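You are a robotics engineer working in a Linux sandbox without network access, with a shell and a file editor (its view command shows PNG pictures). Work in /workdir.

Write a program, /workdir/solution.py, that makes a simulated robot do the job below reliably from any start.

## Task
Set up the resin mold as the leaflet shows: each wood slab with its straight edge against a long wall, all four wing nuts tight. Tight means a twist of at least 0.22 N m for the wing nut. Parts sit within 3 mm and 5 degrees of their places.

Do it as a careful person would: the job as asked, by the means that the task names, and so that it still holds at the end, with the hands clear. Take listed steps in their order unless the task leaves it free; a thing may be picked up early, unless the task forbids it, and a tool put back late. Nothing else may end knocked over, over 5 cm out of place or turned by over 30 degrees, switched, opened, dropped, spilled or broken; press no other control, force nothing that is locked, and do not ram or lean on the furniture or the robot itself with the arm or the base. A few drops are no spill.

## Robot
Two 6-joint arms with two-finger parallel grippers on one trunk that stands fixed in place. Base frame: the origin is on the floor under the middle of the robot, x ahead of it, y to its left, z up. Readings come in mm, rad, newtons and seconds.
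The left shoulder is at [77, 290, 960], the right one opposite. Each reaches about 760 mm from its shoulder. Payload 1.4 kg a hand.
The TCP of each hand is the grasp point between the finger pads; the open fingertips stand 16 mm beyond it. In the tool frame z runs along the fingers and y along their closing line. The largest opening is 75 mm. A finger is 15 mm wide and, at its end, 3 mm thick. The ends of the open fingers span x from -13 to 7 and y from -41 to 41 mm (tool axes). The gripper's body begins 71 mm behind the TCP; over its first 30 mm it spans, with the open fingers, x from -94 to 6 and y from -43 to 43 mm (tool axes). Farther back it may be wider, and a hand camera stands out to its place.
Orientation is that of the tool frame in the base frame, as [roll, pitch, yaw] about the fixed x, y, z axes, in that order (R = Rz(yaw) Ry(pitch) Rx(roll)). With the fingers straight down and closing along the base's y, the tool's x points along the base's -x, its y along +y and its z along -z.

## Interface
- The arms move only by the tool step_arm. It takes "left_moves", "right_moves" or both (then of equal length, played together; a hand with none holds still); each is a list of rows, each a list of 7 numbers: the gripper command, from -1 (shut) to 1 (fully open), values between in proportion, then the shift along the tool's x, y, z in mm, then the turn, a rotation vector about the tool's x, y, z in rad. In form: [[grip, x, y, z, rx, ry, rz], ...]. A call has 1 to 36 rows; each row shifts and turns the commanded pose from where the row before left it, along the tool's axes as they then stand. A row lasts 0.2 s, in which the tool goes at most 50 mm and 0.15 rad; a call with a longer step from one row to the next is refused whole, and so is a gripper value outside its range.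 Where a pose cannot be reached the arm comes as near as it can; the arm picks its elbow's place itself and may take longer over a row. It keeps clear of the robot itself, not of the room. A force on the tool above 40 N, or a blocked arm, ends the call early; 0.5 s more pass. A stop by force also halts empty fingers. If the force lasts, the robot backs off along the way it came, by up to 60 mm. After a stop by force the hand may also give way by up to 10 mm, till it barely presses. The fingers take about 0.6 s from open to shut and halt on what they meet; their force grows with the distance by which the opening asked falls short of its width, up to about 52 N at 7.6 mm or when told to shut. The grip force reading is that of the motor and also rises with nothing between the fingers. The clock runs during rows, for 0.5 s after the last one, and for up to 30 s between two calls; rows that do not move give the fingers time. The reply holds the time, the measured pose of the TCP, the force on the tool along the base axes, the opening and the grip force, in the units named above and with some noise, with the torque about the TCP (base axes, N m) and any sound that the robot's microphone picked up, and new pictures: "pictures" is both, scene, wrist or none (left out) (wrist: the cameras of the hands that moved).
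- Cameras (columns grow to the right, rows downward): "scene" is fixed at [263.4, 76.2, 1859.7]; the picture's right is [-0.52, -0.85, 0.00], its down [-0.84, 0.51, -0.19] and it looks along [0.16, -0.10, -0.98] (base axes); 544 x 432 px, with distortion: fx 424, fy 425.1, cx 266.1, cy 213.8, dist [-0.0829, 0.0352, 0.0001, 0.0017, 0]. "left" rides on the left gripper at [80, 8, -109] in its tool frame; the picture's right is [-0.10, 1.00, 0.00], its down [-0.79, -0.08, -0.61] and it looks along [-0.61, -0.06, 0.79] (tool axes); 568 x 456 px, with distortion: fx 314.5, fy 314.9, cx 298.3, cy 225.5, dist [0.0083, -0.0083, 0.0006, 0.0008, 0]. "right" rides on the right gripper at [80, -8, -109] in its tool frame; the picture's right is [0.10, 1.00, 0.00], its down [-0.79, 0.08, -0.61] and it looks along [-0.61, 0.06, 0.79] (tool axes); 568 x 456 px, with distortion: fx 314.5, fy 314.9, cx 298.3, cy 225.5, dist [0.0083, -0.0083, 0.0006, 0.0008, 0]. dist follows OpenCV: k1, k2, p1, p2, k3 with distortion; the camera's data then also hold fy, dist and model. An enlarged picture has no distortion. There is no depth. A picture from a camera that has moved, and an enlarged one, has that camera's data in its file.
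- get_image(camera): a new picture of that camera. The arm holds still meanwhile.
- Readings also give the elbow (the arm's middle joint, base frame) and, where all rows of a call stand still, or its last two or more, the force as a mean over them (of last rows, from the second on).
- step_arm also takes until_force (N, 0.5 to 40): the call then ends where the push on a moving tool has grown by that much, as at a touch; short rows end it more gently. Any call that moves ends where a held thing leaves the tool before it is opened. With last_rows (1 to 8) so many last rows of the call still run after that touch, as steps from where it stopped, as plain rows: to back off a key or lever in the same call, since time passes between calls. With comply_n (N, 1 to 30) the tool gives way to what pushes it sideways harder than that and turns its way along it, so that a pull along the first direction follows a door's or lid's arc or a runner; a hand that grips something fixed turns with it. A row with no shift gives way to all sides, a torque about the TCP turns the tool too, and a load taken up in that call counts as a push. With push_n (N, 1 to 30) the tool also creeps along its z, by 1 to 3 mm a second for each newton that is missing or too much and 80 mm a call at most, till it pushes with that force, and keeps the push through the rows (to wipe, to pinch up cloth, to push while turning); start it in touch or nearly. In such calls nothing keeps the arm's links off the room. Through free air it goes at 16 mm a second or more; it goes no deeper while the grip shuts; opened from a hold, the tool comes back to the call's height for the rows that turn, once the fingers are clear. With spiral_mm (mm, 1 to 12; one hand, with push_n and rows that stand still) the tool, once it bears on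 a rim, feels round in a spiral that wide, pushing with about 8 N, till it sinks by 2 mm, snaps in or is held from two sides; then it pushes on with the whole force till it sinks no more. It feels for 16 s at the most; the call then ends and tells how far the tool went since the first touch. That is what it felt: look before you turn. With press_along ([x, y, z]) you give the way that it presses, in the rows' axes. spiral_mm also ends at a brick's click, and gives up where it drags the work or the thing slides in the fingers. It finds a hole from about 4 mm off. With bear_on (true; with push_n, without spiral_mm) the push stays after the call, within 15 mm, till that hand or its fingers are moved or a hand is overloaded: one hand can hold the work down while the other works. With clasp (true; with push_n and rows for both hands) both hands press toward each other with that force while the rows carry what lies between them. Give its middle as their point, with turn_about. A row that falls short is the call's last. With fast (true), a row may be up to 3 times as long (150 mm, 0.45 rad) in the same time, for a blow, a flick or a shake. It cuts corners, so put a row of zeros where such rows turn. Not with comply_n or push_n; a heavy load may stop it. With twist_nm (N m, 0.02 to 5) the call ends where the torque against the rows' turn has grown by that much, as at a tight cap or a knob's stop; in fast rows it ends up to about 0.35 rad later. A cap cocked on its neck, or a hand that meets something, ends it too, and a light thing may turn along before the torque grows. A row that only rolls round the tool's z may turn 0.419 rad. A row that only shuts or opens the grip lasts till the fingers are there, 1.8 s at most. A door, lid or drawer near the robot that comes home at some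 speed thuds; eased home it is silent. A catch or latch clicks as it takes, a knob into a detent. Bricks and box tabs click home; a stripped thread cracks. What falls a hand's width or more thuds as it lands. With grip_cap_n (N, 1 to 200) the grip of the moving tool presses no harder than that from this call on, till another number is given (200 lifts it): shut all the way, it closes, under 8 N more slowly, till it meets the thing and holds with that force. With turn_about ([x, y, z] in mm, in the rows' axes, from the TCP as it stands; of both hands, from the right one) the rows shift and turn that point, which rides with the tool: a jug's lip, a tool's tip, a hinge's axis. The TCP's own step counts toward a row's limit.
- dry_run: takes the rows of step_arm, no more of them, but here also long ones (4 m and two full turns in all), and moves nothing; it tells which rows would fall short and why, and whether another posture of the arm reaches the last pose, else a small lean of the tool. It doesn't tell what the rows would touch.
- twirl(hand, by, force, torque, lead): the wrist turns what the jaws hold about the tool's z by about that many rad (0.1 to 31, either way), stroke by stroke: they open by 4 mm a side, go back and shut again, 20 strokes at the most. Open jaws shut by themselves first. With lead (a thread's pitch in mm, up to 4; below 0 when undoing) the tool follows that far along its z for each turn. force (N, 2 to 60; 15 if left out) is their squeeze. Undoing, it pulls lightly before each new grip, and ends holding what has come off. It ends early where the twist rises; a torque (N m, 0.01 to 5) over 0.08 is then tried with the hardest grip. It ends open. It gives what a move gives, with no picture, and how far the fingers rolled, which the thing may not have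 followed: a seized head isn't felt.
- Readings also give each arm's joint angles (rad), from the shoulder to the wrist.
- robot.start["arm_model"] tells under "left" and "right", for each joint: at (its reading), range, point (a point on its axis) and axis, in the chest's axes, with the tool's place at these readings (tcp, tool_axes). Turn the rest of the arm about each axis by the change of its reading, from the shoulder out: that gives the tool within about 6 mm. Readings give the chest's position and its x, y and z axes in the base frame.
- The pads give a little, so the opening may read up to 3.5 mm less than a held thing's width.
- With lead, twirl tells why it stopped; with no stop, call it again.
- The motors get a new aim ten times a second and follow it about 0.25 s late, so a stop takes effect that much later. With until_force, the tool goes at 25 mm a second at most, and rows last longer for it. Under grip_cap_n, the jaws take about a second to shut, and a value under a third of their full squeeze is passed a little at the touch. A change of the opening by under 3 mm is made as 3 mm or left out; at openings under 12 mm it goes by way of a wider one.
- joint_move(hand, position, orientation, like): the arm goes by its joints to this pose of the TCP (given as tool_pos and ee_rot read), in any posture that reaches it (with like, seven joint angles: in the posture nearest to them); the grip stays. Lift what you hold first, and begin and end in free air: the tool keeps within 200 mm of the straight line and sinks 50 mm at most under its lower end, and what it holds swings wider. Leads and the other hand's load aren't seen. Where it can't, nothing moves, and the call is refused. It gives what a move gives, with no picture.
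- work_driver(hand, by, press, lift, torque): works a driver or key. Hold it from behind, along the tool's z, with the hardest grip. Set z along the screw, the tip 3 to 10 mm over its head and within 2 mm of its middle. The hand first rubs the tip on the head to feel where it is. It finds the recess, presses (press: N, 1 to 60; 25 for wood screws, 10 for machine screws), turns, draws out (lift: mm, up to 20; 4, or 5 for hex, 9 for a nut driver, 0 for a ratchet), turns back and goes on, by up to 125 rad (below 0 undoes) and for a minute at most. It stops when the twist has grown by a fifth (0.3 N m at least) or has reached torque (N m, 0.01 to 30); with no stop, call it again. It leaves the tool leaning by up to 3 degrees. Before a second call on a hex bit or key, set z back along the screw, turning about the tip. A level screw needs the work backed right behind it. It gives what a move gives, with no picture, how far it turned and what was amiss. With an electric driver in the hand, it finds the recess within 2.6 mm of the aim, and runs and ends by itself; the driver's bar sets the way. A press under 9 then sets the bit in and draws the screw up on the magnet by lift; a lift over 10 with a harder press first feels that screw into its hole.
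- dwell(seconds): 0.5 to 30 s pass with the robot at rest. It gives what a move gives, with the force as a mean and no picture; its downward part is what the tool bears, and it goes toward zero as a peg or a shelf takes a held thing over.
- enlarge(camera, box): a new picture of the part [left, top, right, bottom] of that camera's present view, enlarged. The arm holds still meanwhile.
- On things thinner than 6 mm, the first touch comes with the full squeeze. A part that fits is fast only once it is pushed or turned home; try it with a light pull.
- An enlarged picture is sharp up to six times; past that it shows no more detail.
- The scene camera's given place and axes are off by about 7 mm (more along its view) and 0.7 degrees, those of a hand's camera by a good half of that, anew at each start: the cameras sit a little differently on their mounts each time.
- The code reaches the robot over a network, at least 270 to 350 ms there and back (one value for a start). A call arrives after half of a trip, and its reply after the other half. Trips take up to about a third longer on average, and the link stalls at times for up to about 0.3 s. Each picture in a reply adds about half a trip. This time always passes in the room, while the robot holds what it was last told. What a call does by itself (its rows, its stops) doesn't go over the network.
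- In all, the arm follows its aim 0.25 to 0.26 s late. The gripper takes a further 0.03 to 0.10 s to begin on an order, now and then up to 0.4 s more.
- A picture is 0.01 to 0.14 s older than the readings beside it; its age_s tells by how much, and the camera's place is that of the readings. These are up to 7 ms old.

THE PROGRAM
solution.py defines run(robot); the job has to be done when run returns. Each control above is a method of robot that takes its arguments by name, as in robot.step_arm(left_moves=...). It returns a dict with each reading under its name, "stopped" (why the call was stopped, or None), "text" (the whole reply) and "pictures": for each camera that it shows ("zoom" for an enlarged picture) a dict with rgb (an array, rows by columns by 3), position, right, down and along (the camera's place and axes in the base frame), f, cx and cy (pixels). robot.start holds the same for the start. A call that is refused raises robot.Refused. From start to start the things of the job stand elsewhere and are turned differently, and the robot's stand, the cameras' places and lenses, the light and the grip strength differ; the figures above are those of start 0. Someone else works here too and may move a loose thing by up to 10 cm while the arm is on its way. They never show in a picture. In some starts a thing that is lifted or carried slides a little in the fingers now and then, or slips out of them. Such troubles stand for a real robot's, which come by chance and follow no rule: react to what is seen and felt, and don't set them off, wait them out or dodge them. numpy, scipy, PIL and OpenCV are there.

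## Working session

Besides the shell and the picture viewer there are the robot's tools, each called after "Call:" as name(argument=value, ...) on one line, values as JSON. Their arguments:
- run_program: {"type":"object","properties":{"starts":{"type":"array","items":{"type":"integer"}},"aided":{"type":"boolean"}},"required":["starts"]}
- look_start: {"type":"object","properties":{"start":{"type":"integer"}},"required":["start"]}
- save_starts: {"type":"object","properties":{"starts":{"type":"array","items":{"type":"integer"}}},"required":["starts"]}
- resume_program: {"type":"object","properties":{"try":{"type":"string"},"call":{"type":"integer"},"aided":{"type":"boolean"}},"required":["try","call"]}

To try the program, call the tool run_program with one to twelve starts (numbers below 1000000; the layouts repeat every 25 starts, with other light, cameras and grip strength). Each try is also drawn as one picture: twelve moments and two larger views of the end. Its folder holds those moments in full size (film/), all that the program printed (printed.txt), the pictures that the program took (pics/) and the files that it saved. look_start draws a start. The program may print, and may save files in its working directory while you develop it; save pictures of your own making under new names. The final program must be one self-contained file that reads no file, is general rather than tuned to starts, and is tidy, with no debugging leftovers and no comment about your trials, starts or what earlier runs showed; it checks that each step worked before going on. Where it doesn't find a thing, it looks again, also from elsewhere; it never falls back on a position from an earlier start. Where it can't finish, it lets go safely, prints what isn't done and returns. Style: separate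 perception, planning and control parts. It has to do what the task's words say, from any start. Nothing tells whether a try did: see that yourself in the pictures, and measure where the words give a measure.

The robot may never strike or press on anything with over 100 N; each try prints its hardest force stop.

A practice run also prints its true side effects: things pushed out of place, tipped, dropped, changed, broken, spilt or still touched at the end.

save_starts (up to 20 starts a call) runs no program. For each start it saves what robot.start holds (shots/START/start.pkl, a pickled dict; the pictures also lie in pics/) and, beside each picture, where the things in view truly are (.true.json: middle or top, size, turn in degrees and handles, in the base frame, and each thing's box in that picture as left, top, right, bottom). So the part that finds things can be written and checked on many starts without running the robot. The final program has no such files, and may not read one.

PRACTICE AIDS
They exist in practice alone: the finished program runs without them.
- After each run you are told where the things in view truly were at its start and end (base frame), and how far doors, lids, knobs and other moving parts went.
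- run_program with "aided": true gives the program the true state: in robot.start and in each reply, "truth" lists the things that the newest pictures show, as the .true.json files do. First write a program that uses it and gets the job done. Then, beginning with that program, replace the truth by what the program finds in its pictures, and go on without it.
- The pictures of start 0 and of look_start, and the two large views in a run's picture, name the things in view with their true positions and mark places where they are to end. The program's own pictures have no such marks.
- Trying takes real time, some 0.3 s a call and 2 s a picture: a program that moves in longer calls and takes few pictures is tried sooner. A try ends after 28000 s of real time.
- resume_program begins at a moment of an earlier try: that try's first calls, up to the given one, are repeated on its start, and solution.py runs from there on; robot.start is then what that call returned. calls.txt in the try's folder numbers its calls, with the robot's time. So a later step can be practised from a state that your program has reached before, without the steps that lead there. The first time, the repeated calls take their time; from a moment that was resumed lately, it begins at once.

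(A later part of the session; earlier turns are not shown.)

```bash
cd /workdir && cat src/g_control.py src/i_job.py
```

```text
# ======================================================================================
# Control: the arms
# ======================================================================================
STIFFNESS = np.array([80.0, 80.0, 80.0, 12.0, 10.0, 10.0])  # N m per rad
STICTION = np.array([3.5, 12.0, 7.0, 6.0, 4.5, 5.0]) / 1000  # how far a joint's aim leads it


class Mishap(Exception):
    """A step did not work out."""


class Arm:
    """One arm with its gripper and camera. Poses are true ones, as the belief has them."""

    def __init__(self, rig, name):
        self.rig, self.name, start, belief = rig, name, rig.reply, rig.world.belief
        foot = pose(position=np.add(start["chest position"], (60, 300 * SIDE[name], 0)))
        self.hand = belief.add(Hand(foot), Hand.SPREAD)
        mount = inv(self.read_pose()) @ picture_pose(start["pictures"][name])
        self.camera = belief.add(Node(self.hand, mount), spread(3.5, 0.3))
        self.note_readings()
        self.aim, self.order = self.joints, self.opening
        self.sag, self.stuck = np.zeros(6), np.zeros(6)
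        self.fingers_seen, self.load, self.parked = False, None, False

    def reading(self, what):
        return self.rig.reply[f"{self.name}_{what}"]

    def read_pose(self):
        return pose(Rotation.from_euler("xyz", self.reading("ee_rot")).as_matrix(), self.reading("tool_pos"))

    def note_readings(self):
        self.joints = arm_joints(inv(self.hand.foot) @ self.read_pose())[0]
        self.opening = self.reading("grip_width")
        self.hand.read(self.joints)

    @property
    def pose(self):
        return self.hand.pose

    def rows(self, aims, pace, turn_pace, ease):
        """Rows of step_arm that lead through the aims of the joints; eased ones keep the soft arm from swinging."""
        def steps(path):
            frames = [arm_chain(joints)[2] for joints in path]
            return [difference(inv(a) @ b, np.eye(4)) for a, b in zip(frames, frames[1:])]

        path = [self.aim]
        for aim in aims:
            for count in itertools.count(1 + int(np.abs(aim - path[-1])[1:4].max() * 300 / pace)):
                stage = np.linspace(path[-1], aim, count + 1)
                if all(norm(step[:3]) <= pace and norm(step[3:]) <= turn_pace for step in steps(stage)):
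                    break
            path.extend(stage[1:])
        if ease:
            marks = np.arange(len(path))
            progress = np.convolve(np.pad(marks, 2, "edge"), np.ones(3) / 3, "valid")
            path = np.array([np.interp(progress, marks, column) for column in np.transpose(path)]).T
        grip = float(np.clip(2 * self.order / FULL_OPENING - 1, -1, 1))
        return [[grip, *map(float, step)] for step in steps(path)]

    def drive(self, aims, pace=35.0, turn_pace=0.13, look=False, opening=None, ease=False, **options):
        """Leads the joints' aim through the given values, once the fingers are at the opening if one is given."""
        rows, self.parked = [], False
        if opening is not None:
            self.order = opening
            rows = self.rows([self.aim], pace, turn_pace, False)
        if aims:
            rows += self.rows(aims, pace, turn_pace, ease)
        for first in range(0, len(rows), 36):
            pictures = "wrist" if look and first + 36 >= len(rows) else "none"
            reply = self.rig.call("step_arm", **{self.name + "_moves": rows[first:first + 36]}, pictures=pictures, **options)
            if reply["stopped"]:
                self.aim, self.stuck = self.joints, np.zeros(6)
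                if "twist_nm" in options and "torque" in reply["stopped"]:
                    return
                raise Mishap(f"the {self.name} arm was stopped: {reply['stopped']}")
        self.aim = aims[-1] if aims else self.aim

    def lead(self, start, end):
        """By how much the aim must lead for the joints to go from start to end against friction."""
        return np.clip(self.stuck + 3 * (end - start), -STICTION, STICTION)

    def travel(self, path, learn=0.7, **options):
        """Moves freely through the joint readings of the path."""
        aims, start = [], self.joints
        for joints in path:
            self.stuck = self.lead(start, joints)
            aims.append(joints + self.sag + self.stuck)
            start = joints
        self.drive(aims, ease=True, **options)
        self.sag = self.sag + learn * (path[-1] - self.joints)

    def press(self, poses, force=(0, 0, 0), **options):
        """Leads the tool through the poses, with the aim beyond them by what gives the force, in N."""
        aims, start = [], self.joints
        for tool, push in zip(poses, np.broadcast_to(force, (len(poses), 3))):
            joints = self.hand.joints_for(tool)[0]
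            points, axes, frame = arm_chain(joints)
            self.stuck, start = self.lead(start, joints), joints
            aims.append(joints + self.sag + self.stuck + np.cross(axes, frame[:3, 3] - points) @ push / 1000 / STIFFNESS)
        self.drive(aims, **options)

    def relax(self, **options):
        """Brings the aim back to where the tool is, so that it stops pressing."""
        self.stuck = np.zeros(6)
        self.drive([self.joints + self.sag], **options)

    def line(self, start, end, step=25.0):
        """Joint readings along the straight way between two poses."""
        way = difference(end, start)
        count = max(1, int(np.ceil(max(norm(way[:3]) / step, norm(way[3:]) / 0.12))))
        return [self.hand.joints_for(blend(start, end, (i + 1) / count))[0] for i in range(count)]

    def move(self, *targets, **options):
        """Moves freely along straight ways through the poses."""
        starts = (self.pose, *targets)
        self.travel([joints for a, b in zip(starts, targets) for joints in self.line(a, b)], **options)

    def miss(self, target):
        return difference(target, self.pose)

    def settle(self, target, across=0.8, along=1.5, tries=4, turn=0.012):
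        """Corrects till the tool is within so many mm of the pose, sideways and in height."""
        for _ in range(tries):
            miss = self.miss(target)
            if norm(miss[:2]) < across and abs(miss[2]) < along and norm(miss[3:]) < turn:
                break
            self.move(target, learn=0.5)

    def set_opening(self, opening):
        self.drive([], opening=opening)

    @property
    def twist(self):
        """The torque against a clockwise turn of the hanging tool, in N m."""
        return self.reading("ft_torque")[2]

    def carrying(self, frame):
        """The tool's pose that puts what it holds at the frame."""
        return frame @ inv(self.load.state)

    def points(self):
        """Points all over the hand and what it holds, in the tool's axes."""
        points = hand_points(round(max(self.order, self.opening)))
        if self.load is None:
            return points
        return np.vstack([points, apply(self.load.state, np.vstack([self.load.shape.sole, self.load.shape.sole * 0.4]))])

    def screens(self):
        """What of the hand hides things from its camera."""
        return [(self.pose, hand_solids(round(self.opening)), 1.5 if self.fingers_seen else 7.0)]

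    def calibrate_camera(self, sight):
        """Finds where the camera sits, from the open fingertips in its picture."""
        belief = self.rig.world.belief
        before = belief.save()
        tips = [Body(FingerShape(side), self.hand, pose(position=(0, side * self.opening / 2, 0))) for side in (-1, 1)]
        fit(belief, sight.views, self.camera, tips, reaches=(20, 12, 6, 3, 2.5))
        self.fingers_seen = min(tip.support for tip in tips) > 0.85
        if not self.fingers_seen:
            belief.restore(before)

    def body_screens(self):
        """What of the arm hides things from other cameras."""
        points = apply(self.hand.true_foot, arm_chain(self.joints)[0])
        joints = [points[0] - 150 * UP, *points[1:5], apply(self.pose, (-30, 0, -70)), self.camera.pose[:3, 3]]
        links = [Solid(np.vstack([a + box(*[(-42, 42)] * 3), b + box(*[(-42, 42)] * 3)])) for a, b in zip(joints, joints[1:])]
        return [(np.eye(4), links, 0.0), (self.pose, hand_solids(round(self.opening)), 5.0)]


class Rig:
    """The robot with its two arms and three cameras."""

    def __init__(self, robot, world):
        self.robot, self.world, self.reply = robot, world, robot.start
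        self.arms = [Arm(self, name) for name in SIDE]
        self.scene_camera = world.belief.add(Node(None, picture_pose(robot.start["pictures"]["scene"])), spread(8, 0.6))

    def call(self, control, **arguments):
        try:
            reply = getattr(self.robot, control)(**arguments)
        except self.robot.Refused as refusal:
            raise Mishap(f"{control} was refused: {refusal}") from refusal
        if "left_tool_pos" in reply:
            self.reply = reply
            for arm in self.arms:
                arm.note_readings()
        return reply

    def picture(self, camera):
        return View(self.call("get_image", camera=camera)["pictures"][camera])

    def enlarged(self, camera, view, centre, times):
        """An enlarged picture round a pixel of the camera's whole view."""
        size = view.size / times
        corner = np.clip(centre - size / 2, 0, view.size - size)
        box_ = [int(value) for value in (*corner, *(corner + size))]
        return View(self.robot.enlarge(camera=camera, box=box_)["pictures"]["zoom"])

    def scene_sight(self, area=None, grain=1.1):
        """The scene camera's picture, with enlarged ones of about grain mm a pixel that cover the points of the area."""
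        view = self.picture("scene")
        screens = [screen for arm in self.arms for screen in arm.body_screens()]
        sight = Sight(self.scene_camera, [view], lambda: list(screens))
        if area is None:
            return sight
        local = apply(inv(self.scene_camera.pose), area)
        times = np.clip(np.median(local[:, 2]) / view.focal[0] / grain, 1.5, 6)
        pixels = view.project(local)
        pixels, size = pixels[view.shows(pixels, 0)], view.size / times
        while len(pixels) > 0.02 * len(area):
            corner = pixels[pixels[:, 1].argmin()]
            band = pixels[pixels[:, 1] < corner[1] + size[1] - 6]
            centre = np.array([band[:, 0].min(), corner[1]]) - 3 + size / 2
            sight.views.append(self.enlarged("scene", view, centre, times))
            pixels = pixels[(np.abs(pixels - centre) > size / 2 - 2).any(axis=1)]
        return sight

    def hand_sight(self, arm, close_up=None, times=3.0):
        """The picture that came with the arm's last move, or a new one, and an enlarged one round a point."""
        picture = self.reply["pictures"].get(arm.name)
        views = [View(picture) if picture else self.picture(arm.name)]
        if close_up is not None:
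            views.append(self.enlarged(arm.name, views[0], views[0].project(apply(inv(arm.camera.pose), close_up)), times))
        self.world.belief.forget(arm.hand, Hand.PLAY_SPREAD, Hand.PLAY)
        arm.hand.state = arm.hand.state * (np.arange(len(arm.hand.state)) < Hand.PLAY.start)
        return Sight(arm.camera, views, arm.screens)



# ======================================================================================
# The job
# ======================================================================================
SLAB_GAP = 14.0  # room for a finger between a slab and its wall
ENTRY = {LONG_WALL: STUD_TOP - PLATE_TOP, SHORT_WALL: WALL_HEIGHT, WALNUT: WALL_HEIGHT, MAPLE: WALL_HEIGHT,
         BAR: STUD_TOP - PLATE_TOP - WALL_HEIGHT, NUT: STUD_TOP - BAR_TOP}
MOST_TRIES = 8


class Job(Handler):
    """The leaflet's steps in their order."""

    def __init__(self, robot):
        super().__init__(robot)
        self.home, self.done = None, 0

    def steps(self):
        yield "finding the parts", self.explore
        yield "the near long wall", lambda: self.mount(LONG_WALL, NEAR_WALL)
        yield "bringing the base within reach", lambda: self.move_base(near_berth(self.world))
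        yield "the far long wall", lambda: self.mount(LONG_WALL, FAR_WALL)
        for place in SHORT_WALL_PLACES:
            yield "a short wall", functools.partial(self.mount, SHORT_WALL, place)
        for shape, place in SLAB_PLACES.items():
            yield f"the {shape.name}", functools.partial(self.mount, shape, slid(place, 0, SLAB_GAP, 0))
            yield f"the {shape.name} against its wall", functools.partial(self.close_gap, shape)
        for place in BAR_PLACES:
            yield "a clamp bar", functools.partial(self.mount, BAR, place)
        yield "bringing the studs within reach", lambda: self.move_base(screwing_berth(self.world, self.arms))
        for place in NUT_PLACES:
            yield "a wing nut", functools.partial(self.fasten, place)
        yield "putting the mold back", lambda: self.move_base(self.home)

    def explore(self):
        sight = self.survey()
        if self.base.parent is None:
            raise Mishap("the base was not found")
        self.calibrate()
        self.world.find_outline(sight)
        self.world.find_leaflet(sight)
        self.home = self.base.pose

    def keep_free(self):
        """The table that the base has yet to slide over."""
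        return [swept_zone(self.base.pose, near_berth(self.world))]

    def candidates(self, shape):
        if not self.world.loose(shape):
            self.survey()
        if not self.world.loose(shape):
            raise Mishap(f"no loose {shape.name} was found")
        return self.world.loose(shape)

    def fetch(self, shape, places, arms=None):
        """Gets a part into a hand that can bring it to one of the places on the base; returns the plan and that place."""
        for _ in range(6):
            bodies, goals = self.candidates(shape), [self.base.pose @ place for place in places]
            plans = [plan_transfer(self.world, self.arms, body, goals, self.keep_free(), arms) for body in bodies]
            plan = min(filter(None, plans), key=lambda plan: plan.cost, default=None)
            if plan is None:
                self.rake(min(bodies, key=lambda body: body.pose[0, 3]))
                continue
            log('plan', shape.name, plan.arm.name, plan.final, plan.cost, plan.body.pose[:2, 3], plan.place[:2, 3])
            self.take(plan.arm, plan.body, plan.grasp)
            if plan.final:
                return plan, next(place for place, goal in zip(places, goals) if goal is plan.place)
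            self.set_down(plan.arm, plan.place)
        raise Mishap(f"no way was found to bring a {shape.name}")

    def mount(self, shape, place):
        plan, local = self.fetch(shape, [place @ flat(0, 0, 0, turn) for turn in np.arange(0, 6, shape.period)])
        self.insert(plan.arm, local, ENTRY[shape])
        self.leave_mounted(plan.arm, local, release_opening(plan.grasp))

    def close_gap(self, shape):
        slab, x = self.world.mounted(shape)[0], 0.0
        for _ in range(4):
            self.nudge(slab, x)
            off = self.offset(slab, SLAB_PLACES[shape])
            if off[1] + abs(off[5]) * shape.length / 2 < 1.6:
                return
            x = 40 * np.sign(off[5]) * (abs(off[5]) > 0.004)
        raise Mishap(f"the {shape.name} does not lie against its wall")

    def move_base(self, goal):
        if norm(goal[:2, 3] - self.base.pose[:2, 3]) < 10:
            return
        zones = [swept_zone(self.base.pose, goal)]
        for body in in_zone(self.world, zones[0]):
            plan = plan_transfer(self.world, self.arms, body, [], zones)
            if plan is None:
                raise Mishap(f"there is no place for the {body.shape.name} out of the base's way")
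            log('plan aside', body.shape.name, plan.arm.name, plan.cost, body.pose[:2, 3], plan.place[:2, 3])
            self.take(plan.arm, body, plan.grasp)
            self.set_down(plan.arm, plan.place)
        self.tow(goal)

    def fasten(self, place):
        """Puts a nut on the stud unless one is there, and turns it till it is tight."""
        stud = self.base.pose @ place
        arm = min(self.arms, key=lambda arm: plan_strokes(arm.hand, stud)[0])
        middle = plan_strokes(arm.hand, stud)[1]
        nut = next((nut for nut in self.world.mounted(NUT) if norm(self.offset(nut, place)[:2]) < 20), None)
        if nut is None:
            nut = self.start_nut(arm, place, middle + np.pi / 2)
        else:
            arm.order = ROUND_WINGS
            self.go_over(arm, self.round_hub(nut, middle), 30)
            self.watch_nut(arm, nut)
            if nut.support < 0.5:
                self.world.lose(nut)
                raise Mishap("the nut is no longer on its stud")
            self.lower(arm, self.round_hub(nut, self.along_wings(nut, middle)), NUT.top + 5)
        self.screw(arm, nut, middle)
        self.let_go(arm, ROUND_WINGS)
        self.rise(arm)
        self.watch_nut(arm, nut)
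        if self.offset(nut, place)[2] > 2.5:
            raise Mishap("the nut is not down on its bar")

    def start_nut(self, arm, place, yaw):
        """Brings a nut onto the stud's tip, with the tool at this yaw, and keeps hold of it."""
        nut = self.fetch(NUT, [place @ flat(0, 0, 0, yaw + turn) for turn in (0, np.pi)], [arm])[0].body
        local = place @ flat(0, 0, 0, yaw + yaw_of(pose(DOWN) @ nut.state))
        self.insert(arm, local, ENTRY[NUT])
        self.world.attach(nut, self.base, raised(local, self.offset(nut, local)[2]), spread([0.2, 0.2, 0.7], [0.3, 0.3, 3]))
        arm.load = None
        return nut

    def persist(self, step):
        """Tries a step till it works; tells whether it did."""
        for attempt in range(MOST_TRIES):
            try:
                if attempt:
                    self.free_hands()
                step()
                return True
            except Mishap as mishap:
                log('MISHAP', mishap)
        return False

    def withdraw(self):
        self.free_hands()
        for arm in self.arms:
            self.park(arm)

    def work(self):
        steps = list(self.steps())
        while self.done < len(steps):
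            checkpoint(self, '%02d' % self.done); log('STEP', self.done, steps[self.done][0])
            if not self.persist(steps[self.done][1]):
                print("Not done:", ", ".join(name for name, _ in steps[self.done:]))
                break
            self.done += 1
        self.persist(self.withdraw)


def run(robot):
    Job(robot).work()
```

```bash
cd /workdir && cat src/h_handling.py
```

```text
# ======================================================================================
# Control: looking, taking, carrying and fitting
# ======================================================================================
IN_HAND = spread([1.5, 0.5, 1.5], [0.7, 2.0, 0.7])
CREEP = spread([0.8, 0.1, 0.8], [0.15, 1.0, 0.15])
SLIP = spread([7, 0.5, 5], [1, 8, 1])
PUSHED = on_plane(30, 8)
QUICK = dict(pace=46, turn_pace=0.143)
ROLLING = dict(fast=True, pace=15, turn_pace=0.3)
THREAD_PITCH = 1.25
TIGHT = 0.6  # N m as read: well over the twist that is asked for, with the wrist's friction on top
ROUND_WINGS = 54.0  # the opening at which the fingers pass the wings


class Handler:
    """The skills that the job is made of."""

    def __init__(self, robot):
        self.world = World()
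        self.rig = Rig(robot, self.world)
        self.arms, self.base = self.rig.arms, self.world.base

    # ---- looking ----
    def look(self, arm, doubts=None, wide=False, close_up=None):
        """Updates the map from the hand's camera; looks once more if little agrees, as the arm may have swung."""
        world, doubts = self.world, dict(doubts or {})
        if arm.load is not None:
            world.belief.loosen(arm.load, CREEP)
            doubts[arm.load] = SLIP
        before = world.belief.save()
        for again in (False, True):
            if again:
                world.belief.restore(before)
                self.rig.call("dwell", seconds=0.5)
            sight = self.rig.hand_sight(arm, close_up)
            if not arm.fingers_seen and arm.load is None and arm.opening > 40:
                arm.calibrate_camera(sight)
                before = world.belief.save()
            world.update(sight, doubts, wide)
            log_look(self, arm, sight)
            seen, share = world.agreement()
            if share > 0.6 or seen < 30:
                break
        if share > 0.5:
            missing = world.drop_missing()
            if missing: log('  MISSING', [b.shape.name for b in missing])
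            world.discover(sight, {body.shape for body in missing})
        return sight

    def survey(self):
        """Parks the arms and searches the scene camera's pictures for what is lost."""
        world, rig = self.world, self.rig
        for arm in self.arms:
            self.park(arm)
        if world.outline is None:
            world.find_outline(rig.scene_sight())
        area = np.array([(x, y, world.level + 10) for x in range(230, 800, 20) for y in range(-560, 740, 20)])
        sight = rig.scene_sight(area[world.on_table(area) > 25])
        if world.known():
            world.update(sight, {self.base: PUSHED})
            world.drop_missing()
        world.discover(sight)
        world.refine(sight)
        log('survey', 'lost', [b.shape.name for b in world.lost()])
        return sight

    def calibrate(self):
        """Looks at the parts from several postures of each arm, which tells how its readings are off."""
        centre = self.base.pose[:3, 3]
        for arm in self.arms:
            for count, (back, aside, height, lean, roll) in enumerate(
                    [(170, 40, 220, 12, 0), (170, 270, 220, 10, 0), (130, 170, 140, 5, 75), (150, 120, 140, 5, -75),
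                     (120, 20, 130, 22, 20)]):
                point = centre + [-back, SIDE[arm.name] * aside, height]
                tool = drawn_in(arm.hand, hanging(arm.hand, point, rad(lean), rad(roll)))
                arm.travel([arm.hand.joints_for(tool)[0]], look=True, **QUICK)
                sight = self.look(arm, wide=count < 2)
                if count < 2:
                    self.world.discover(sight)
            self.park(arm)

    # ---- moving ----
    def park(self, arm):
        if not arm.parked:
            tool = parking_pose(arm.hand, self.rig.scene_camera.pose[:3, 3])
            arm.travel(route(arm.hand, Relief(self.world), arm.points(), tool), **QUICK)
            arm.parked = True

    def go_over(self, arm, tool, least):
        """Brings the hand, clear of everything, to at least so many mm over a pose."""
        for other in self.arms:
            if other is not arm:
                self.park(other)
        relief, points = Relief(self.world), arm.points()
        above = hover(arm.hand, relief, points, tool, least)
        if above is None:
            raise Mishap("there is no room over the place")
        arm.travel(route(arm.hand, relief, points, above), look=True, **({} if arm.load else QUICK))

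    def rise(self, arm, least=30):
        """Lifts the hand till it is clear of everything."""
        start = arm.pose
        aboves = [hover(arm.hand, Relief(self.world), arm.points(), start, least),
                  *(drawn_in(arm.hand, raised(start, height)) for height in (90, 60, 30)), raised(start, 30)]
        above = next(above for above in aboves if above is not None)
        arm.move(raised(start, 0.6 * (above - start)[2, 3]), above, pace=20, look=True)

    def lower(self, arm, tool, height):
        """Brings the fingertips down from so high over a pose, between things."""
        over = raised(tool, height)
        arm.move(over, pace=20)
        arm.settle(over, 1.5, 3.0, 2)
        arm.move(tool, pace=10, learn=0)
        if arm.miss(tool)[2] < -2.5:
            arm.move(raised(tool, max(-4, arm.miss(tool)[2] / 2)), pace=10, learn=0)
        log('  lower', deg6(arm.miss(tool)))
        if arm.miss(tool)[2] < -5:
            raise Mishap("the fingers did not get down")

    # ---- taking and letting go ----
    def sight_part(self, arm, body, tool, opening):
        """Looks at a part from over a pose of the tool, and returns that pose as the part is then seen."""
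        world, expected, arm.order = self.world, body.pose, opening
        self.go_over(arm, tool, 40)
        watched = self.base if body.parent is self.base else body
        world.belief.loosen(watched, on_plane(2, 2))
        sight = self.look(arm, {watched: PUSHED}, close_up=body.pose[:3, 3] if body.shape is NUT else None)
        if watched is body and body.parent is not None and not world.confirms(body, 0.68 if body.shape is NUT else 0.5):
            world.find_again(sight, body)
        if body.parent is None or norm(body.pose[:3, 3] - expected[:3, 3]) > 15 or abs(
                wrap(yaw_of(body.pose) - yaw_of(expected))) > 0.3:
            raise Mishap(f"the {body.shape.name} is not where it was")
        return body.pose @ inv(expected) @ tool

    def take(self, arm, body, grasp):
        self.lower(arm, self.sight_part(arm, body, body.pose @ grasp.tool, grasp.opening), body.shape.top)
        arm.set_opening(0)
        log('  shut', arm.opening, grasp.width)
        rough = body.shape is NUT and not grasp.exact
        if arm.opening < 1.2 or (abs(arm.opening + 1 - grasp.width) > 5 and not rough):
            self.world.belief.loosen(body, on_plane(4, 10))
            raise Mishap(f"the fingers did not close on the {body.shape.name}")
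        local, seen = inv(grasp.tool), inv(arm.pose) @ body.pose
        local = nudged(local, difference(seen, local) * [1, 0, 1, 0, 1, 0])
        self.world.attach(body, arm.hand, local, IN_HAND)
        arm.load = body
        self.rise(arm)
        self.check_load(arm)
        log('  held', deg6(difference(body.state, local)))

    def check_load(self, arm, doubts=None):
        if arm.opening < 1.2:
            raise Mishap(f"the {arm.load.shape.name} slipped from the fingers")
        self.look(arm, doubts)

    def let_go(self, arm, opening):
        arm.relax()
        arm.set_opening(opening)
        arm.load = None

    def set_down(self, arm, place):
        body = arm.load
        self.go_over(arm, arm.carrying(place), 20)
        self.check_load(arm)
        arm.move(arm.carrying(raised(place, 5)), pace=15)
        for force in (2, 4):
            arm.press([arm.carrying(place)], (0, 0, -force), pace=4)
            if (body.pose - place)[2, 3] < 2.5:
                break
        log('  down', deg6(difference(body.pose, place)))
        frame = body.pose
        self.let_go(arm, 52 if body.shape is NUT else arm.opening + 16)
        self.world.lay(body, frame, 2, 1.5)
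        self.rise(arm)
        sight = self.look(arm, {body: on_plane(6, 4)})
        if body.shape is NUT and body.parent is not None and not self.world.confirms(body, 0.75):
            self.world.find_again(sight, body)

    def rake(self, body):
        """Pulls a part that is out of reach nearer."""
        plan = plan_rake(self.world, self.arms, body)
        if plan is None:
            raise Mishap(f"the {body.shape.name} is out of reach")
        arm, start, end = plan
        way = (end - start)[:3, 3]
        start = self.sight_part(arm, body, start, 50)
        self.lower(arm, start, body.shape.top)
        arm.press([shifted(start, way * share) for share in np.linspace(0.1, 1, 10)], way / norm(way), pace=12)
        moved = (arm.pose - start)[:3, 3] * [1, 1, 0]
        arm.move(shifted(arm.pose, -way / norm(way) * (6 + body.shape.height)), pace=15, learn=0)
        self.world.lay(body, shifted(body.pose, moved * max(0, 1 - 10 / norm(moved))), 12, 10)
        self.rise(arm, 60)
        self.look(arm, {body: PUSHED})
        log('  raked', moved, body.support)

    def put_away(self, arm):
        """Sets what the hand holds down on the nearest free piece of table."""
        relief, fingers = Relief(self.world), hand_points(round(min(FULL_OPENING, arm.opening + 16)))
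        options = [(strain(arm.hand, arm.carrying(place)) + norm(difference(place, arm.load.pose) * np.repeat([0.01, 1], 3)), place)
                   for place in free_places(self.world, relief, arm.load.shape)
                   if relief.clearance(apply(arm.carrying(place), fingers), 4) > 1]
        cost, place = min(options, key=lambda option: option[0], default=(np.inf, None))
        if cost == np.inf:
            raise Mishap(f"there is no place to put the {arm.load.shape.name} down")
        self.set_down(arm, place)

    def free_hands(self):
        """After a mishap: puts down what is still held, and lifts the hands clear."""
        for arm in self.arms:
            if arm.load is not None and arm.opening < 1.2:
                log('  ALERT dropped', arm.load.shape.name, arm.load.pose[:3, 3])
                self.world.lose(arm.load)
                arm.load = None
            if arm.load is not None:
                arm.relax()
                self.rise(arm, 15)
                self.put_away(arm)
            elif not arm.parked:
                self.let_go(arm, min(FULL_OPENING, arm.opening + 8))
                self.rise(arm)

    # ---- fitting ----
    def offset(self, body, local):
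        """How a part lies against a place on the base, in the place's axes."""
        return difference(inv(self.base.pose @ local) @ body.pose, np.eye(4))

    def line_up(self, arm, local, height):
        """Brings what the hand holds to just over a place on the base, by sight."""
        self.go_over(arm, arm.carrying(self.base.pose @ local), height + 12)
        self.world.belief.loosen(self.base, on_plane(1, 0.5))
        self.check_load(arm, {self.base: PUSHED})
        if not self.world.confirms(self.base, 0.5):
            raise Mishap("the base is not where it was")
        for _ in range(4):
            arm.move(arm.carrying(self.base.pose @ raised(local, height)), pace=10, learn=0.5, look=True)
            self.check_load(arm)
            off = self.offset(arm.load, raised(local, height))
            log('  line', deg6(off))
            if norm(off[:2]) < 1.4 and abs(off[2]) < 3 and norm(off[3:]) < 0.012:
                break

    def work_in(self, arm, local, entry, force=2.5):
        """Bears lightly on the rim and circles ever wider till the part sinks in; the aim makes up for any drift."""
        place, bias = self.base.pose @ raised(local, entry), np.zeros(6)
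        angles = np.linspace(0, 4 * np.pi, 13)
        circling = np.c_[np.cos(angles), np.sin(angles), np.zeros((13, 3)), rad(0.3) * np.sin(1.5 * angles)]
        circling *= np.minimum(1, 3 * np.sin(angles / 4))[:, None]
        for radius in (1.5, 2, 2.5, 3, 3.5, 4, 5):
            twists = bias + radius * circling - [0, 0, 3, 0, 0, 0]
            arm.press([arm.carrying(nudged(place, twist)) for twist in twists], (0, 0, -force))
            off = difference(arm.load.pose, place)
            log('  work', deg6(self.offset(arm.load, raised(local, entry))))
            if off[2] < (-3.5 if arm.load.shape is NUT else -5):
                return True
            bias -= off * [1, 1, 0, 0, 0, 0.5]
        return False

    def push_home(self, arm, local):
        body, place = arm.load, self.base.pose @ local
        for force in (2, 5, 8):
            heights = [*np.arange(self.offset(body, local)[2] - 3, 0, -4), 0, 0, 0]
            arm.press([arm.carrying(place @ flat(0, 0, z, 0.006 * (-1) ** i)) for i, z in enumerate(heights)], (0, 0, -force))
            log('  home', deg6(self.offset(body, local)))
            if self.offset(body, local)[2] < 2.5:
                return True
        return False

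    def insert(self, arm, local, entry):
        """Brings what the hand holds into its place, which it enters from so many mm above."""
        for _ in range(2):
            self.line_up(arm, local, entry + 4)
            if self.work_in(arm, local, entry) and (arm.load.shape is NUT or self.push_home(arm, local)):
                return
            arm.relax()
            self.rise(arm, 10)
        raise Mishap(f"the {arm.load.shape.name} did not go in")

    def leave_mounted(self, arm, local, opening):
        body = arm.load
        self.let_go(arm, opening)
        play = on_plane(2, 1) if body.shape in SLAB_PLACES else on_plane(0.5, 0.3)
        for other in self.world.mounted():
            self.world.belief.loosen(other, on_plane(0.25, 0.1))
        self.world.attach(body, self.base, local, play)
        self.world.belief.loosen(self.base, on_plane(1.5, 0.5))
        self.rise(arm)
        self.look(arm, {self.base: on_plane(6, 3)})
        log('  mounted', body.shape.name, deg6(self.offset(body, local)), body.seen, body.support)

    def nudge(self, slab, x):
        """Pushes a slab against its wall with the shut fingers."""
        plan = plan_nudge(self.world, self.arms, slab, x)
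        if plan is None:
            raise Mishap(f"there is no room beside the {slab.shape.name}")
        arm, start, end = plan
        way = (end - start)[:3, 3]
        start = self.sight_part(arm, slab, start, 0)
        self.lower(arm, start, WALL_HEIGHT)
        arm.press([shifted(start, way * share) for share in (0.2, 0.4, 0.6, 0.8, 0.9, 1, 1)], 2.5 * way / norm(way))
        log('  nudge', deg6(arm.miss(shifted(start, way))))
        arm.press([shifted(start, way - 9 * way / norm(way))], pace=8)
        self.world.attach(slab, self.base, slid(SLAB_PLACES[slab.shape], 0, 1, 0), on_plane(2.5, 1.2))
        self.world.belief.loosen(self.base, on_plane(1.5, 0.5))
        self.rise(arm, 50)
        self.look(arm, {slab: on_plane(6, 2)})
        log('  nudged', deg6(self.offset(slab, SLAB_PLACES[slab.shape])), slab.seen, slab.support)

    def tow(self, goal):
        """Slides the base over the table to the goal, holding a part that is mounted on it."""
        world, base = self.world, self.base
        plan = plan_tow(world, self.arms, goal)
        if plan is None:
            raise Mishap("the base is out of reach")
        arm, handle, grasp = plan
        self.lower(arm, self.sight_part(arm, handle, handle.pose @ grasp.tool, grasp.opening), handle.shape.top)
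        arm.set_opening(0)
        grip, effort = inv(base.pose) @ arm.pose, 3.0 + len(world.mounted()) / 2
        try:
            for _ in range(14):
                start, end = arm.pose, goal @ grip
                way = (end - start)[:3, 3] * [1, 1, 0]
                log('  tow', way[:2], effort, deg6(arm.miss(end))[2:])
                if norm(way) < 6:
                    break
                start, share = raised(start, (end - start)[2, 3]), min(1, 60 / norm(way))
                arm.press([blend(start, end, share * i / 8) for i in range(1, 9)], effort * way / norm(way), pace=15)
                lag = (blend(start, end, share) - arm.pose)[:3, 3] @ way / norm(way)
                effort = np.clip(effort + 0.12 * lag, 2, 25)
        finally:
            world.lay(base, arm.pose @ inv(grip), 5, 2)
        self.let_go(arm, grasp.width + 10)
        self.rise(arm)
        self.look(arm, {base: PUSHED}, wide=True)
        log('  towed', deg6(difference(base.pose, goal)))

    # ---- screwing ----
    def round_hub(self, nut, yaw):
        """The tool's pose round the hub of a nut that is on its stud, at a yaw in the base's axes."""
        x, y, z = nut.state[:3, 3]
        return self.base.pose @ flat(x, y, max(z, BAR_TOP) + Grasp.TIP_HEIGHTS[NUT] + FINGERTIP, yaw) @ pose(DOWN)

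    def tool_yaw(self, arm, middle):
        return middle + wrap(yaw_of(inv(self.base.pose) @ arm.pose @ pose(DOWN)) - middle)

    def along_wings(self, nut, middle):
        """The yaw at which a stroke round the middle one starts, with the fingers along the wings."""
        return middle + 0.3 + wrap(yaw_of(nut.state) - middle - 0.3, np.pi)

    def stroke(self, arm, nut, middle):
        """Grips the hub and turns it to a quarter turn past the middle yaw; tells whether the nut came tight."""
        first, last, bearing = self.tool_yaw(arm, middle), middle - np.pi / 2, (0, 0, -1.5)
        speed = ROLLING if nut.state[2, 3] > BAR_TOP + 1.2 else dict(pace=15, turn_pace=0.14)
        yaws = np.linspace(first, last, 2 + int(abs(first - last) / 0.27))
        arm.press([self.round_hub(nut, yaw) for yaw in yaws[1:]], bearing, opening=0, twist_nm=0.3, **speed)
        if not 10 < arm.opening < 24:
            raise Mishap("the fingers are not on the nut's hub")
        yaw = self.tool_yaw(arm, middle)
        while yaw > last + 0.1 and arm.twist < TIGHT:
            yaw = max(last, yaw - 0.18)
            arm.press([self.round_hub(nut, yaw)], bearing, turn_pace=0.1)
            log('    twist', np.degrees(yaw - self.tool_yaw(arm, middle)), arm.twist * 100)
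        turn = self.tool_yaw(arm, middle) - first
        nut.state = nut.state @ flat(0, 0, THREAD_PITCH * turn / (2 * np.pi), turn)
        log('  stroke', nut.state[2, 3] - BAR_TOP, np.degrees(turn), arm.opening, deg6(arm.miss(self.round_hub(nut, yaw)))[:3], arm.twist * 100)
        return arm.twist >= TIGHT

    def screw(self, arm, nut, middle):
        """Runs the nut between the fingers down its stud in half turns, till it is tight."""
        for count in range(30):
            if self.stroke(arm, nut, middle):
                return
            look, yaws = count % 4 == 0, np.linspace(self.tool_yaw(arm, middle), self.along_wings(nut, middle), 10)
            arm.travel([arm.hand.joints_for(self.round_hub(nut, yaw))[0] for yaw in yaws[1:]], opening=ROUND_WINGS,
                       look=look, fast=True, pace=20, turn_pace=0.41)
            if look:
                self.watch_nut(arm, nut)
            start = self.round_hub(nut, self.along_wings(nut, middle))
            arm.settle(start, 2.0, 1.5, 2, turn=0.1)
            if norm(arm.miss(start)[:3]) > 6:
                raise Mishap("the fingers did not get back round the nut")
        raise Mishap("the nut does not come tight")

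    def watch_nut(self, arm, nut):
        """Sees how the wings of a nut on its stud stand, and how far down it is."""
        world, before = self.world, nut.state
        world.belief.loosen(self.base, on_plane(0.5, 0.2))
        sight = self.look(arm, {self.base: on_plane(8, 3)}, close_up=nut.pose[:3, 3])
        world.align_wings(sight, nut)
        world.belief.loosen(nut, spread([0, 0, 0.7], [0, 0, 5]))
        world.refine(sight, (4, 2.5))
        log('  nut seen', nut.state[2, 3] - BAR_TOP, deg6(difference(nut.state, before)), nut.seen, nut.support)
```

```bash
cd /workdir && cat src/e_world.py; cat dev/dbg.py dev/full.py dev/cp.py dev/sum.sh dev/res.sh
```

```text
# ======================================================================================
# Perception: the map of the table and the parts
# ======================================================================================
TABLE_HEIGHT, TABLE_SPREAD = 740.0, 25.0  # a work table's usual height, till the cameras tell
WORK_AREA = np.array([[150.0, -750.0], [900.0, 850.0]])


def on_plane(shift, turn_deg):
    """The spread of a thing that lies on a level face."""
    return spread([shift, shift, 0.05], [0.03, 0.03, turn_deg])


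class Sight:
    """Pictures from one place of a camera, with what hides things in them."""

    def __init__(self, camera, views, screens):
        self.camera, self.views, self.screens = camera, views, screens
        self.table = table_tint(views[0])


class World:
    """Where the table and the parts are believed to be."""

    def __init__(self):
        self.belief = Belief()
        self.table = self.belief.add(Node(None, flat(0, 0, TABLE_HEIGHT)), spread([0, 0, TABLE_SPREAD], 0))
        self.bodies = [self.belief.add(Body(shape, None, np.eye(4)), np.zeros(6))
                       for shape, count in KIT.items() for _ in range(count)]
        self.base = self.bodies[0]
        self.outline, self.leaflet = None, None

    @property
    def level(self):
        return self.table.pose[2, 3]

    def known(self, shape=None):
        return [body for body in self.bodies if body.parent is not None and shape in (None, body.shape)]

    def lost(self, shape=None):
        return [body for body in self.bodies if body.parent is None and shape in (None, body.shape)]

    def loose(self, shape=None):
        return [body for body in self.known(shape) if body.parent is self.table and body is not self.base]

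    def mounted(self, shape=None):
        return [body for body in self.known(shape) if body.parent is self.base]

    def resting(self):
        return [body for body in self.known() if not isinstance(body.parent, Hand)]

    def attach(self, body, parent, local, sigma):
        body.parent, body.state = parent, local
        self.belief.forget(body, sigma)

    def lay(self, body, frame, shift=3.0, turn_deg=2.0):
        self.attach(body, self.table, flat(frame[0, 3], frame[1, 3], 0, yaw_of(frame)), on_plane(shift, turn_deg))

    def lose(self, body):
        self.attach(body, None, np.eye(4), np.zeros(6))

    def blockers(self, sight, but):
        return sight.screens() + [(body.pose, body.shape.solids, 1.0) for body in self.known() if body is not but]

    def in_sight(self, sight):
        lens, view, out = inv(sight.camera.pose), sight.views[0], []
        for body in self.known():
            local = apply(lens @ body.pose, body.shape.rim[::8])
            if (view.shows(view.project(local)) & (local[:, 2] > 30)).any():
                out.append(body)
        return out

    def refine(self, sight, reaches=(8, 4, 2.5), start=None, extra=()):
        """Fits everything in sight to the pictures."""
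        for body in self.bodies:
            body.seen, body.support = 0.0, 0.0
        return fit(self.belief, sight.views, sight.camera, self.in_sight(sight) + list(extra), sight.screens,
                   reaches, start)

    def group(self, body):
        """The body and what is mounted on it."""
        return [body] + [other for other in self.known() if other.parent is body]

    def agreement(self, bodies=None):
        """How much edge of the bodies the last fit saw, and the share of it that agreed."""
        bodies = bodies or self.bodies
        seen = sum(body.seen for body in bodies)
        return seen, sum(body.seen * body.support for body in bodies) / max(seen, 1)

    def confirms(self, body, least=0.6):
        return self.agreement(self.group(body))[1] > least

    def update(self, sight, doubts=None, wide=False):
        """Fits all in sight. Where that goes badly it searches by colour: first for a shift of the
        whole view, then for each doubted body within its spread."""
        before, outcomes, doubts = self.belief.save(), [], doubts or {}
        large = [body for body in self.in_sight(sight) if body.shape is not NUT]
        still = [body for body in large if body.parent is not sight.camera.parent]
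        searches = [(None, []), (None, still)][::-1 if wide else 1]
        searches += [(body, [other for other in self.group(body) if other in large]) for body in doubts]
        for doubted, group in searches:
            if outcomes and (not group or sight.table is None):
                continue
            self.belief.restore(before)
            if doubted is not None:
                self.belief.loosen(doubted, doubts[doubted])
            start = None
            if group and sight.table is not None:
                start = sweep(self.belief, sight.views[0], sight.camera, group, sight.table, sight.screens())
            self.refine(sight, start=start)
            seen, share = self.agreement()
            tallies = [(body.seen, body.support) for body in self.bodies]
            outcomes.append((seen * (share - 0.5) - 5 * len(outcomes), self.belief.save(), tallies))
            if share > 0.75 and all(self.confirms(body, 0.7) for body in doubts):
                break
        _, best, tallies = max(outcomes, key=lambda outcome: outcome[0])
        self.belief.restore(best)
        for body, tally in zip(self.bodies, tallies):
            body.seen, body.support = tally

    def drop_missing(self):
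        """Gives up the loose parts that should have shown well in the last fit, and did not."""
        missing = [body for body in self.loose() if body.seen > 0.12 * len(body.shape.rim) + 25 and body.support < 0.3]
        for body in missing:
            self.lose(body)
        return missing

    def sharpest(self, sight, body):
        """The most enlarged of the views that show the body's middle."""
        local = apply(inv(sight.camera.pose), body.pose[:3, 3] + UP * body.shape.height)
        return max(sight.views, key=lambda view: view.focal[0] * view.shows(view.project(local), 10))

    def align_wings(self, sight, nut):
        """Turns a nut about its axis to where its wings show best."""
        local, lens, blockers, view = nut.state, sight.camera.pose, self.blockers(sight, nut), self.sharpest(sight, nut)
        turns, scores = rad(np.arange(0, 180, 6)), []
        for turn in turns:
            nut.state = local @ flat(0, 0, 0, turn)
            scores.append(edge_score(view, lens, nut, blockers, 1.5) @ [1, -0.1])
        nut.state = local @ flat(0, 0, 0, turns[np.argmax(scores)])

    def try_place(self, sight, body, place):
        """Fits a lost body from a proposed place; returns how well it agrees, and where."""
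        before, nut = self.belief.save(), body.shape is NUT
        self.attach(body, self.table, place, on_plane(8, 15 if nut else 4))
        blockers = self.blockers(sight, body)
        views = [self.sharpest(sight, body)] if nut else sight.views[1:] or sight.views
        for reaches in ((8, 4), (4, 2.5)):
            fit(self.belief, views, sight.camera, [body], lambda: blockers, reaches)
            if nut and reaches[0] == 8:
                self.align_wings(sight, body)
                self.belief.loosen(body, on_plane(2, 10))
        quality, place = body.support * min(1, body.seen / (25 if nut else 120)), body.state
        self.belief.restore(before)
        self.lose(body)
        return quality, place

    def find_again(self, sight, body):
        """Searches the pictures for a loose part that does not show where it was believed to be."""
        last, hints = body.state, []
        if body.shape is NUT:
            lens, blockers, view = sight.camera.pose, self.blockers(sight, body), self.sharpest(sight, body)
            for dx, dy in itertools.product(range(-12, 13, 3), repeat=2):
                body.state = shifted(last, (dx, dy, 0))
                hints.append((edge_score(view, lens, body, blockers, 4) @ [1, -0.1], *body.state[:2, 3], yaw_of(last)))
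        self.lose(body)
        self.discover(sight, [body.shape], [hint[1:] for hint in sorted(hints)[-4:]], 0.62)
        self.refine(sight, (4, 2.5))

    def discover(self, sight, shapes=KIT, hints=(), least=0.72):
        """Searches the pictures for the parts that are lost, also at the hinted places (x, y, yaw)."""
        for shape in shapes:
            if not self.lost(shape) or sight.table is None:
                continue
            top = TopView(sight.views, sight.camera.pose, sight.screens() + self.furniture(), self.level + shape.height,
                          WORK_AREA, 1.0 if shape is NUT else 2.0)
            for body in self.known():
                top.erase(body)
            count = len(self.lost(shape)) + 2
            places = (propose_nuts(top, sight.table, count + 2) if shape is NUT
                      else propose_long(top, shape, sight.table, count))
            trials = [self.try_place(sight, self.lost(shape)[0], flat(x, y, 0, yaw + turn))
                      for x, y, yaw in [*hints, *places] for turn in np.arange(0, shape.period - 0.1, np.pi)]
            for quality, place in sorted(trials, key=lambda trial: -trial[0]):
                if self.lost(shape) and quality > least:
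                    body = self.lost(shape)[0]
                    self.lay(body, place, 6, 3)
                    if self.overlaps(body):
                        self.lose(body)
            if shape is BASE and self.known(BASE):
                self.refine(sight)
                if self.base.pose[0, 1] < 0:
                    self.base.state = self.base.state @ flat(0, 0, 0, np.pi)
                if self.leaflet is None:
                    self.find_leaflet(sight)

    def find_leaflet(self, sight):
        """The leaflet leans on its stand behind the base's first place: finds the outline of its grey sheet."""
        view, lens, half = sight.views[0], inv(sight.camera.pose), LEAFLET_WIDTH / 2
        grey = likeness(tint(cv2.blur(view.rgb, (2, 2))), "paper", sight.table)
        rim, ways = along_line([(half, 0), (half, LEAFLET_HEIGHT), (-half, LEAFLET_HEIGHT), (-half, 0), (half, 0)], 20)
        inward = ways[:, ::-1] * [-1, 1]
        bands = np.array([rim + 6 * inward, rim - 6 * inward]) @ [[0, 1, 0], [LEAFLET_SLOPE, 0, 1]]

        def contrast(frame):
            pixels = view.project(apply(lens @ frame, bands)).astype(np.float32)
            inner, outer = cv2.remap(grey, pixels, None, cv2.INTER_LINEAR)
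            return (inner - 0.7 * outer).mean()

        x, y = self.base.pose[:2, 3]
        self.leaflet = max((flat(x + dx, y + dy, self.level, rad(yaw)) for dx in range(112, 190, 6)
                            for dy in range(-140, 141, 6) for yaw in range(-6, 7, 2)), key=contrast)

    def find_outline(self, sight):
        self.outline = table_outline(TopView(sight.views, sight.camera.pose, [], self.level, WORK_AREA, 2.0), sight.table)

    def on_table(self, points):
        """How far inside the table's edges each point is."""
        outline = self.outline.astype(np.float32)
        return np.array([cv2.pointPolygonTest(outline, (float(x), float(y)), True) for x, y, *_ in points])

    def furniture(self):
        """The leaflet on its stand, as blockers."""
        if self.leaflet is None:
            return []
        ys = (-LEAFLET_WIDTH / 2 - 8, LEAFLET_WIDTH / 2 + 8)
        steps = [Solid(box((0.85 * LEAFLET_SLOPE * z - 5, LEAFLET_DEPTH), ys, (0, z + 30)))
                 for z in np.arange(0, LEAFLET_HEIGHT, 30)]
        return [(self.leaflet, steps, 0.0)]

    def overlaps(self, body):
        inner = apply(body.pose, body.shape.face * [1, 1, 0] + [0, 0, 3])
        return any((other.shape.solids[0].distance(apply(inv(other.pose), inner)) < -1).mean() > 0.1
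                   for other in self.known() if other is not body)


import pickle,time,traceback,io,os
np.set_printoptions(precision=1,suppress=True,linewidth=200)
LOGF=open('log.txt','w');REC=None
def log(*a):
    print('%3d'%(REC.n if REC else 0),*['%.1f'%x if isinstance(x,float) else x for x in a],file=LOGF,flush=True)
class Recorder:
    """keeps all replies so that the program can be replayed offline"""
    def __init__(s,robot,n=0):
        global REC
        REC=s;s.r=robot;s.start=robot.start;s.Refused=robot.Refused;s.f=open('calls.pkl','wb');s.n=n;s.keep('start',{},robot.start)
    def keep(s,name,k,reply):
        d=dict(reply);d['pictures']={c:{**p,'rgb':cv2.imencode('.png',p['rgb'])[1]} for c,p in reply.get('pictures',{}).items()}
        pickle.dump((name,k,d),s.f);s.f.flush()
    def __getattr__(s,name):
        def f(**k):
            r=getattr(s.r,name)(**k);s.n+=1;s.keep(name,k,r)
            t=r.get('text','')
            for line in t.split('\n'):
                if any(w in line.lower() for w in ('sound','thud','click','short','slip','stopp')): log('   text:',line[:200])
            return r
        return f
def deg6(t): return np.asarray(t)*[1,1,1,57.3,57.3,57.3]
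def log_look(H,arm,sight):
    W=H.world
    log('   look',arm.name[0],'%.0f %.2f'%W.agreement(),' '.join('%s %.0f %.2f'%(b.shape.name[:3],b.seen,b.support) for b in W.bodies if b.seen and b.support<.7))
    os.makedirs('ov',exist_ok=True);ims=[]
    for v in sight.views:
        im=cv2.resize(v.rgb.astype(np.uint8),None,fx=2,fy=2,interpolation=cv2.INTER_CUBIC)
        for b in W.known():
            T=inv(arm.camera.pose)@b.pose;P=apply(T,b.shape.edges(inv(T)[:3,3])[0]);P=P[P[:,2]>20]
            for p in v.project(P)[::2]: cv2.circle(im,(int(round(p[0]*2+.5)),int(round(p[1]*2+.5))),1,(255,0,0) if b is arm.load else (255,255,0),-1)
        ims.append(cv2.resize(im,(1136,912)))
    cv2.imwrite('ov/%03d.jpg'%REC.n,np.hstack(ims)[:,:,::-1],[1,80])
class Pick(pickle.Pickler):
    def persistent_id(s,o):
        if isinstance(o,Recorder): return 'REC'
        if isinstance(o,type) and globals().get(o.__name__) is o: return o.__name__
        if isinstance(o,Shape): return [k for k,v in globals().items() if v is o][0]
class Unpick(pickle.Unpickler):
    def persistent_load(s,k): return globals()[k]
def checkpoint(H,name):
    Pick(open('cp_%s.pkl'%name,'wb')).dump((REC.n,H));log('checkpoint',name)
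def restore(robot,path):
    R=Recorder(robot);n,H=Unpick(open(path,'rb')).load();R.n=n;H.rig.reply={**robot.start};return H
class TapeThenLive:
    """recorded replies up to a call, then the live robot"""
    def __init__(s,robot,run,first,last):
        s.r=robot;s.Refused=robot.Refused;s.i=first;s.last=last;s.c={};f=open('/workdir/runs/%s/calls.pkl'%run,'rb')
        for i in range(last+1):
            x=pickle.load(f)
            if i>=first: s.c[i]=x
        s.start=s.decode(s.c[first][2])
    def decode(s,d): return {**d,'pictures':{c:{**p,'rgb':cv2.imdecode(p['rgb'],1)} for c,p in d.get('pictures',{}).items()}}
    def __getattr__(s,name):
        def f(**k):
            s.i+=1
            if s.i>s.last: return getattr(s.r,name)(**k)
            assert s.c[s.i][0]==name;return s.decode(s.c[s.i][2])
        return f
def restore_to(robot,run,cp,call):
    p='/workdir/runs/%s/cp_%s.pkl'%(run,cp);n=Unpick(open(p,'rb')).load()[0]
    return restore(TapeThenLive(robot,run,n,call),p)
def run(robot):
    try: Job(Recorder(robot)).work()
    except SystemExit: pass
# offline: load a checkpoint
exec(open('/workdir/dev/core.py').read())
import os;os.chdir('/tmp')
exec(open('/workdir/dev/dbg.py').read())
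os.chdir('/workdir')
def load(run,cp): return Unpick(open('/workdir/runs/%s/cp_%s.pkl'%(run,cp),'rb')).load()[1]
def calls(run):
    f=open('/workdir/runs/%s/calls.pkl'%run,'rb');out=[]
    while True:
        try: out.append(pickle.load(f))
        except EOFError: return out
def decode(d): return {**d,'pictures':{c:{**p,'rgb':cv2.imdecode(p['rgb'],1)} for c,p in d.get('pictures',{}).items()}}
class Tape:
    Refused=KeyError
    def __init__(s,run,n,first=0): s.c=calls(run);s.i=n-first;s.start=decode(s.c[s.i][2])
    def __getattr__(s,name):
        def f(**k):
            s.i+=1;n,kk,d=s.c[s.i];assert n==name,(n,name);return decode(d)
        return f
def replay(run,cp,first=0):
    global LOGF
    os.chdir('/tmp');p='/workdir/runs/%s/cp_%s.pkl'%(run,cp);n=Unpick(open(p,'rb')).load()[0]
    return restore(Tape(run,n,first),p)
def marks(W,sight,v,k=4,bodies=None):
    im=cv2.resize(v.rgb.astype(np.uint8),None,fx=k,fy=k,interpolation=cv2.INTER_CUBIC);lens=sight.camera.pose
    zoom=v.focal[0]/sight.views[0].focal[0]
    for b in bodies or W.known():
        e=find_edges(v,lens,b,W.blockers(sight,b),np.ceil(2.5*zoom))
        if e is None: continue
        P,ac,fo,me,w=e;px=v.project(apply(inv(lens)@b.pose,P));er=(px*ac).sum(1,keepdims=True)-fo
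        ok=((abs(er)<.6+.5*zoom)&(me>.04)).any(1)
        for p,o in zip(px,ok): cv2.circle(im,(int(round(p[0]*k+(k-1)/2)),int(round(p[1]*k+(k-1)/2))),2,(0,255,0) if o else (255,0,0),-1)
    return im
#!/bin/bash
# sum.sh RUN...: the unusual lines of the logs
for r in "$@"; do echo "== $r"; grep -E "MISHAP|MISSING|text:|raked|survey|Trace|ALERT" /workdir/runs/$r/log.txt | grep -v -E "torque grew|text: stopped" | cut -c1-130
awk '/ work /{w++} / home /{h++} / line /{l++} / plan /{p++} / stroke /{s++} END{print "work",w,"home",h,"line",l,"plans",p,"strokes",s}' /workdir/runs/$r/log.txt; done
#!/bin/bash
# res.sh RUN CHECKPOINT: builds a solution that goes on from a checkpoint
cd /workdir; cat > dev/_res.py <<EOF
def run(robot):
    try: restore(robot,'/workdir/runs/$1/cp_$2.pkl').work()
    except SystemExit: pass
EOF
python dev/mk.py dbg.py _res.py; grep "checkpoint $2" runs/$1/log.txt
```

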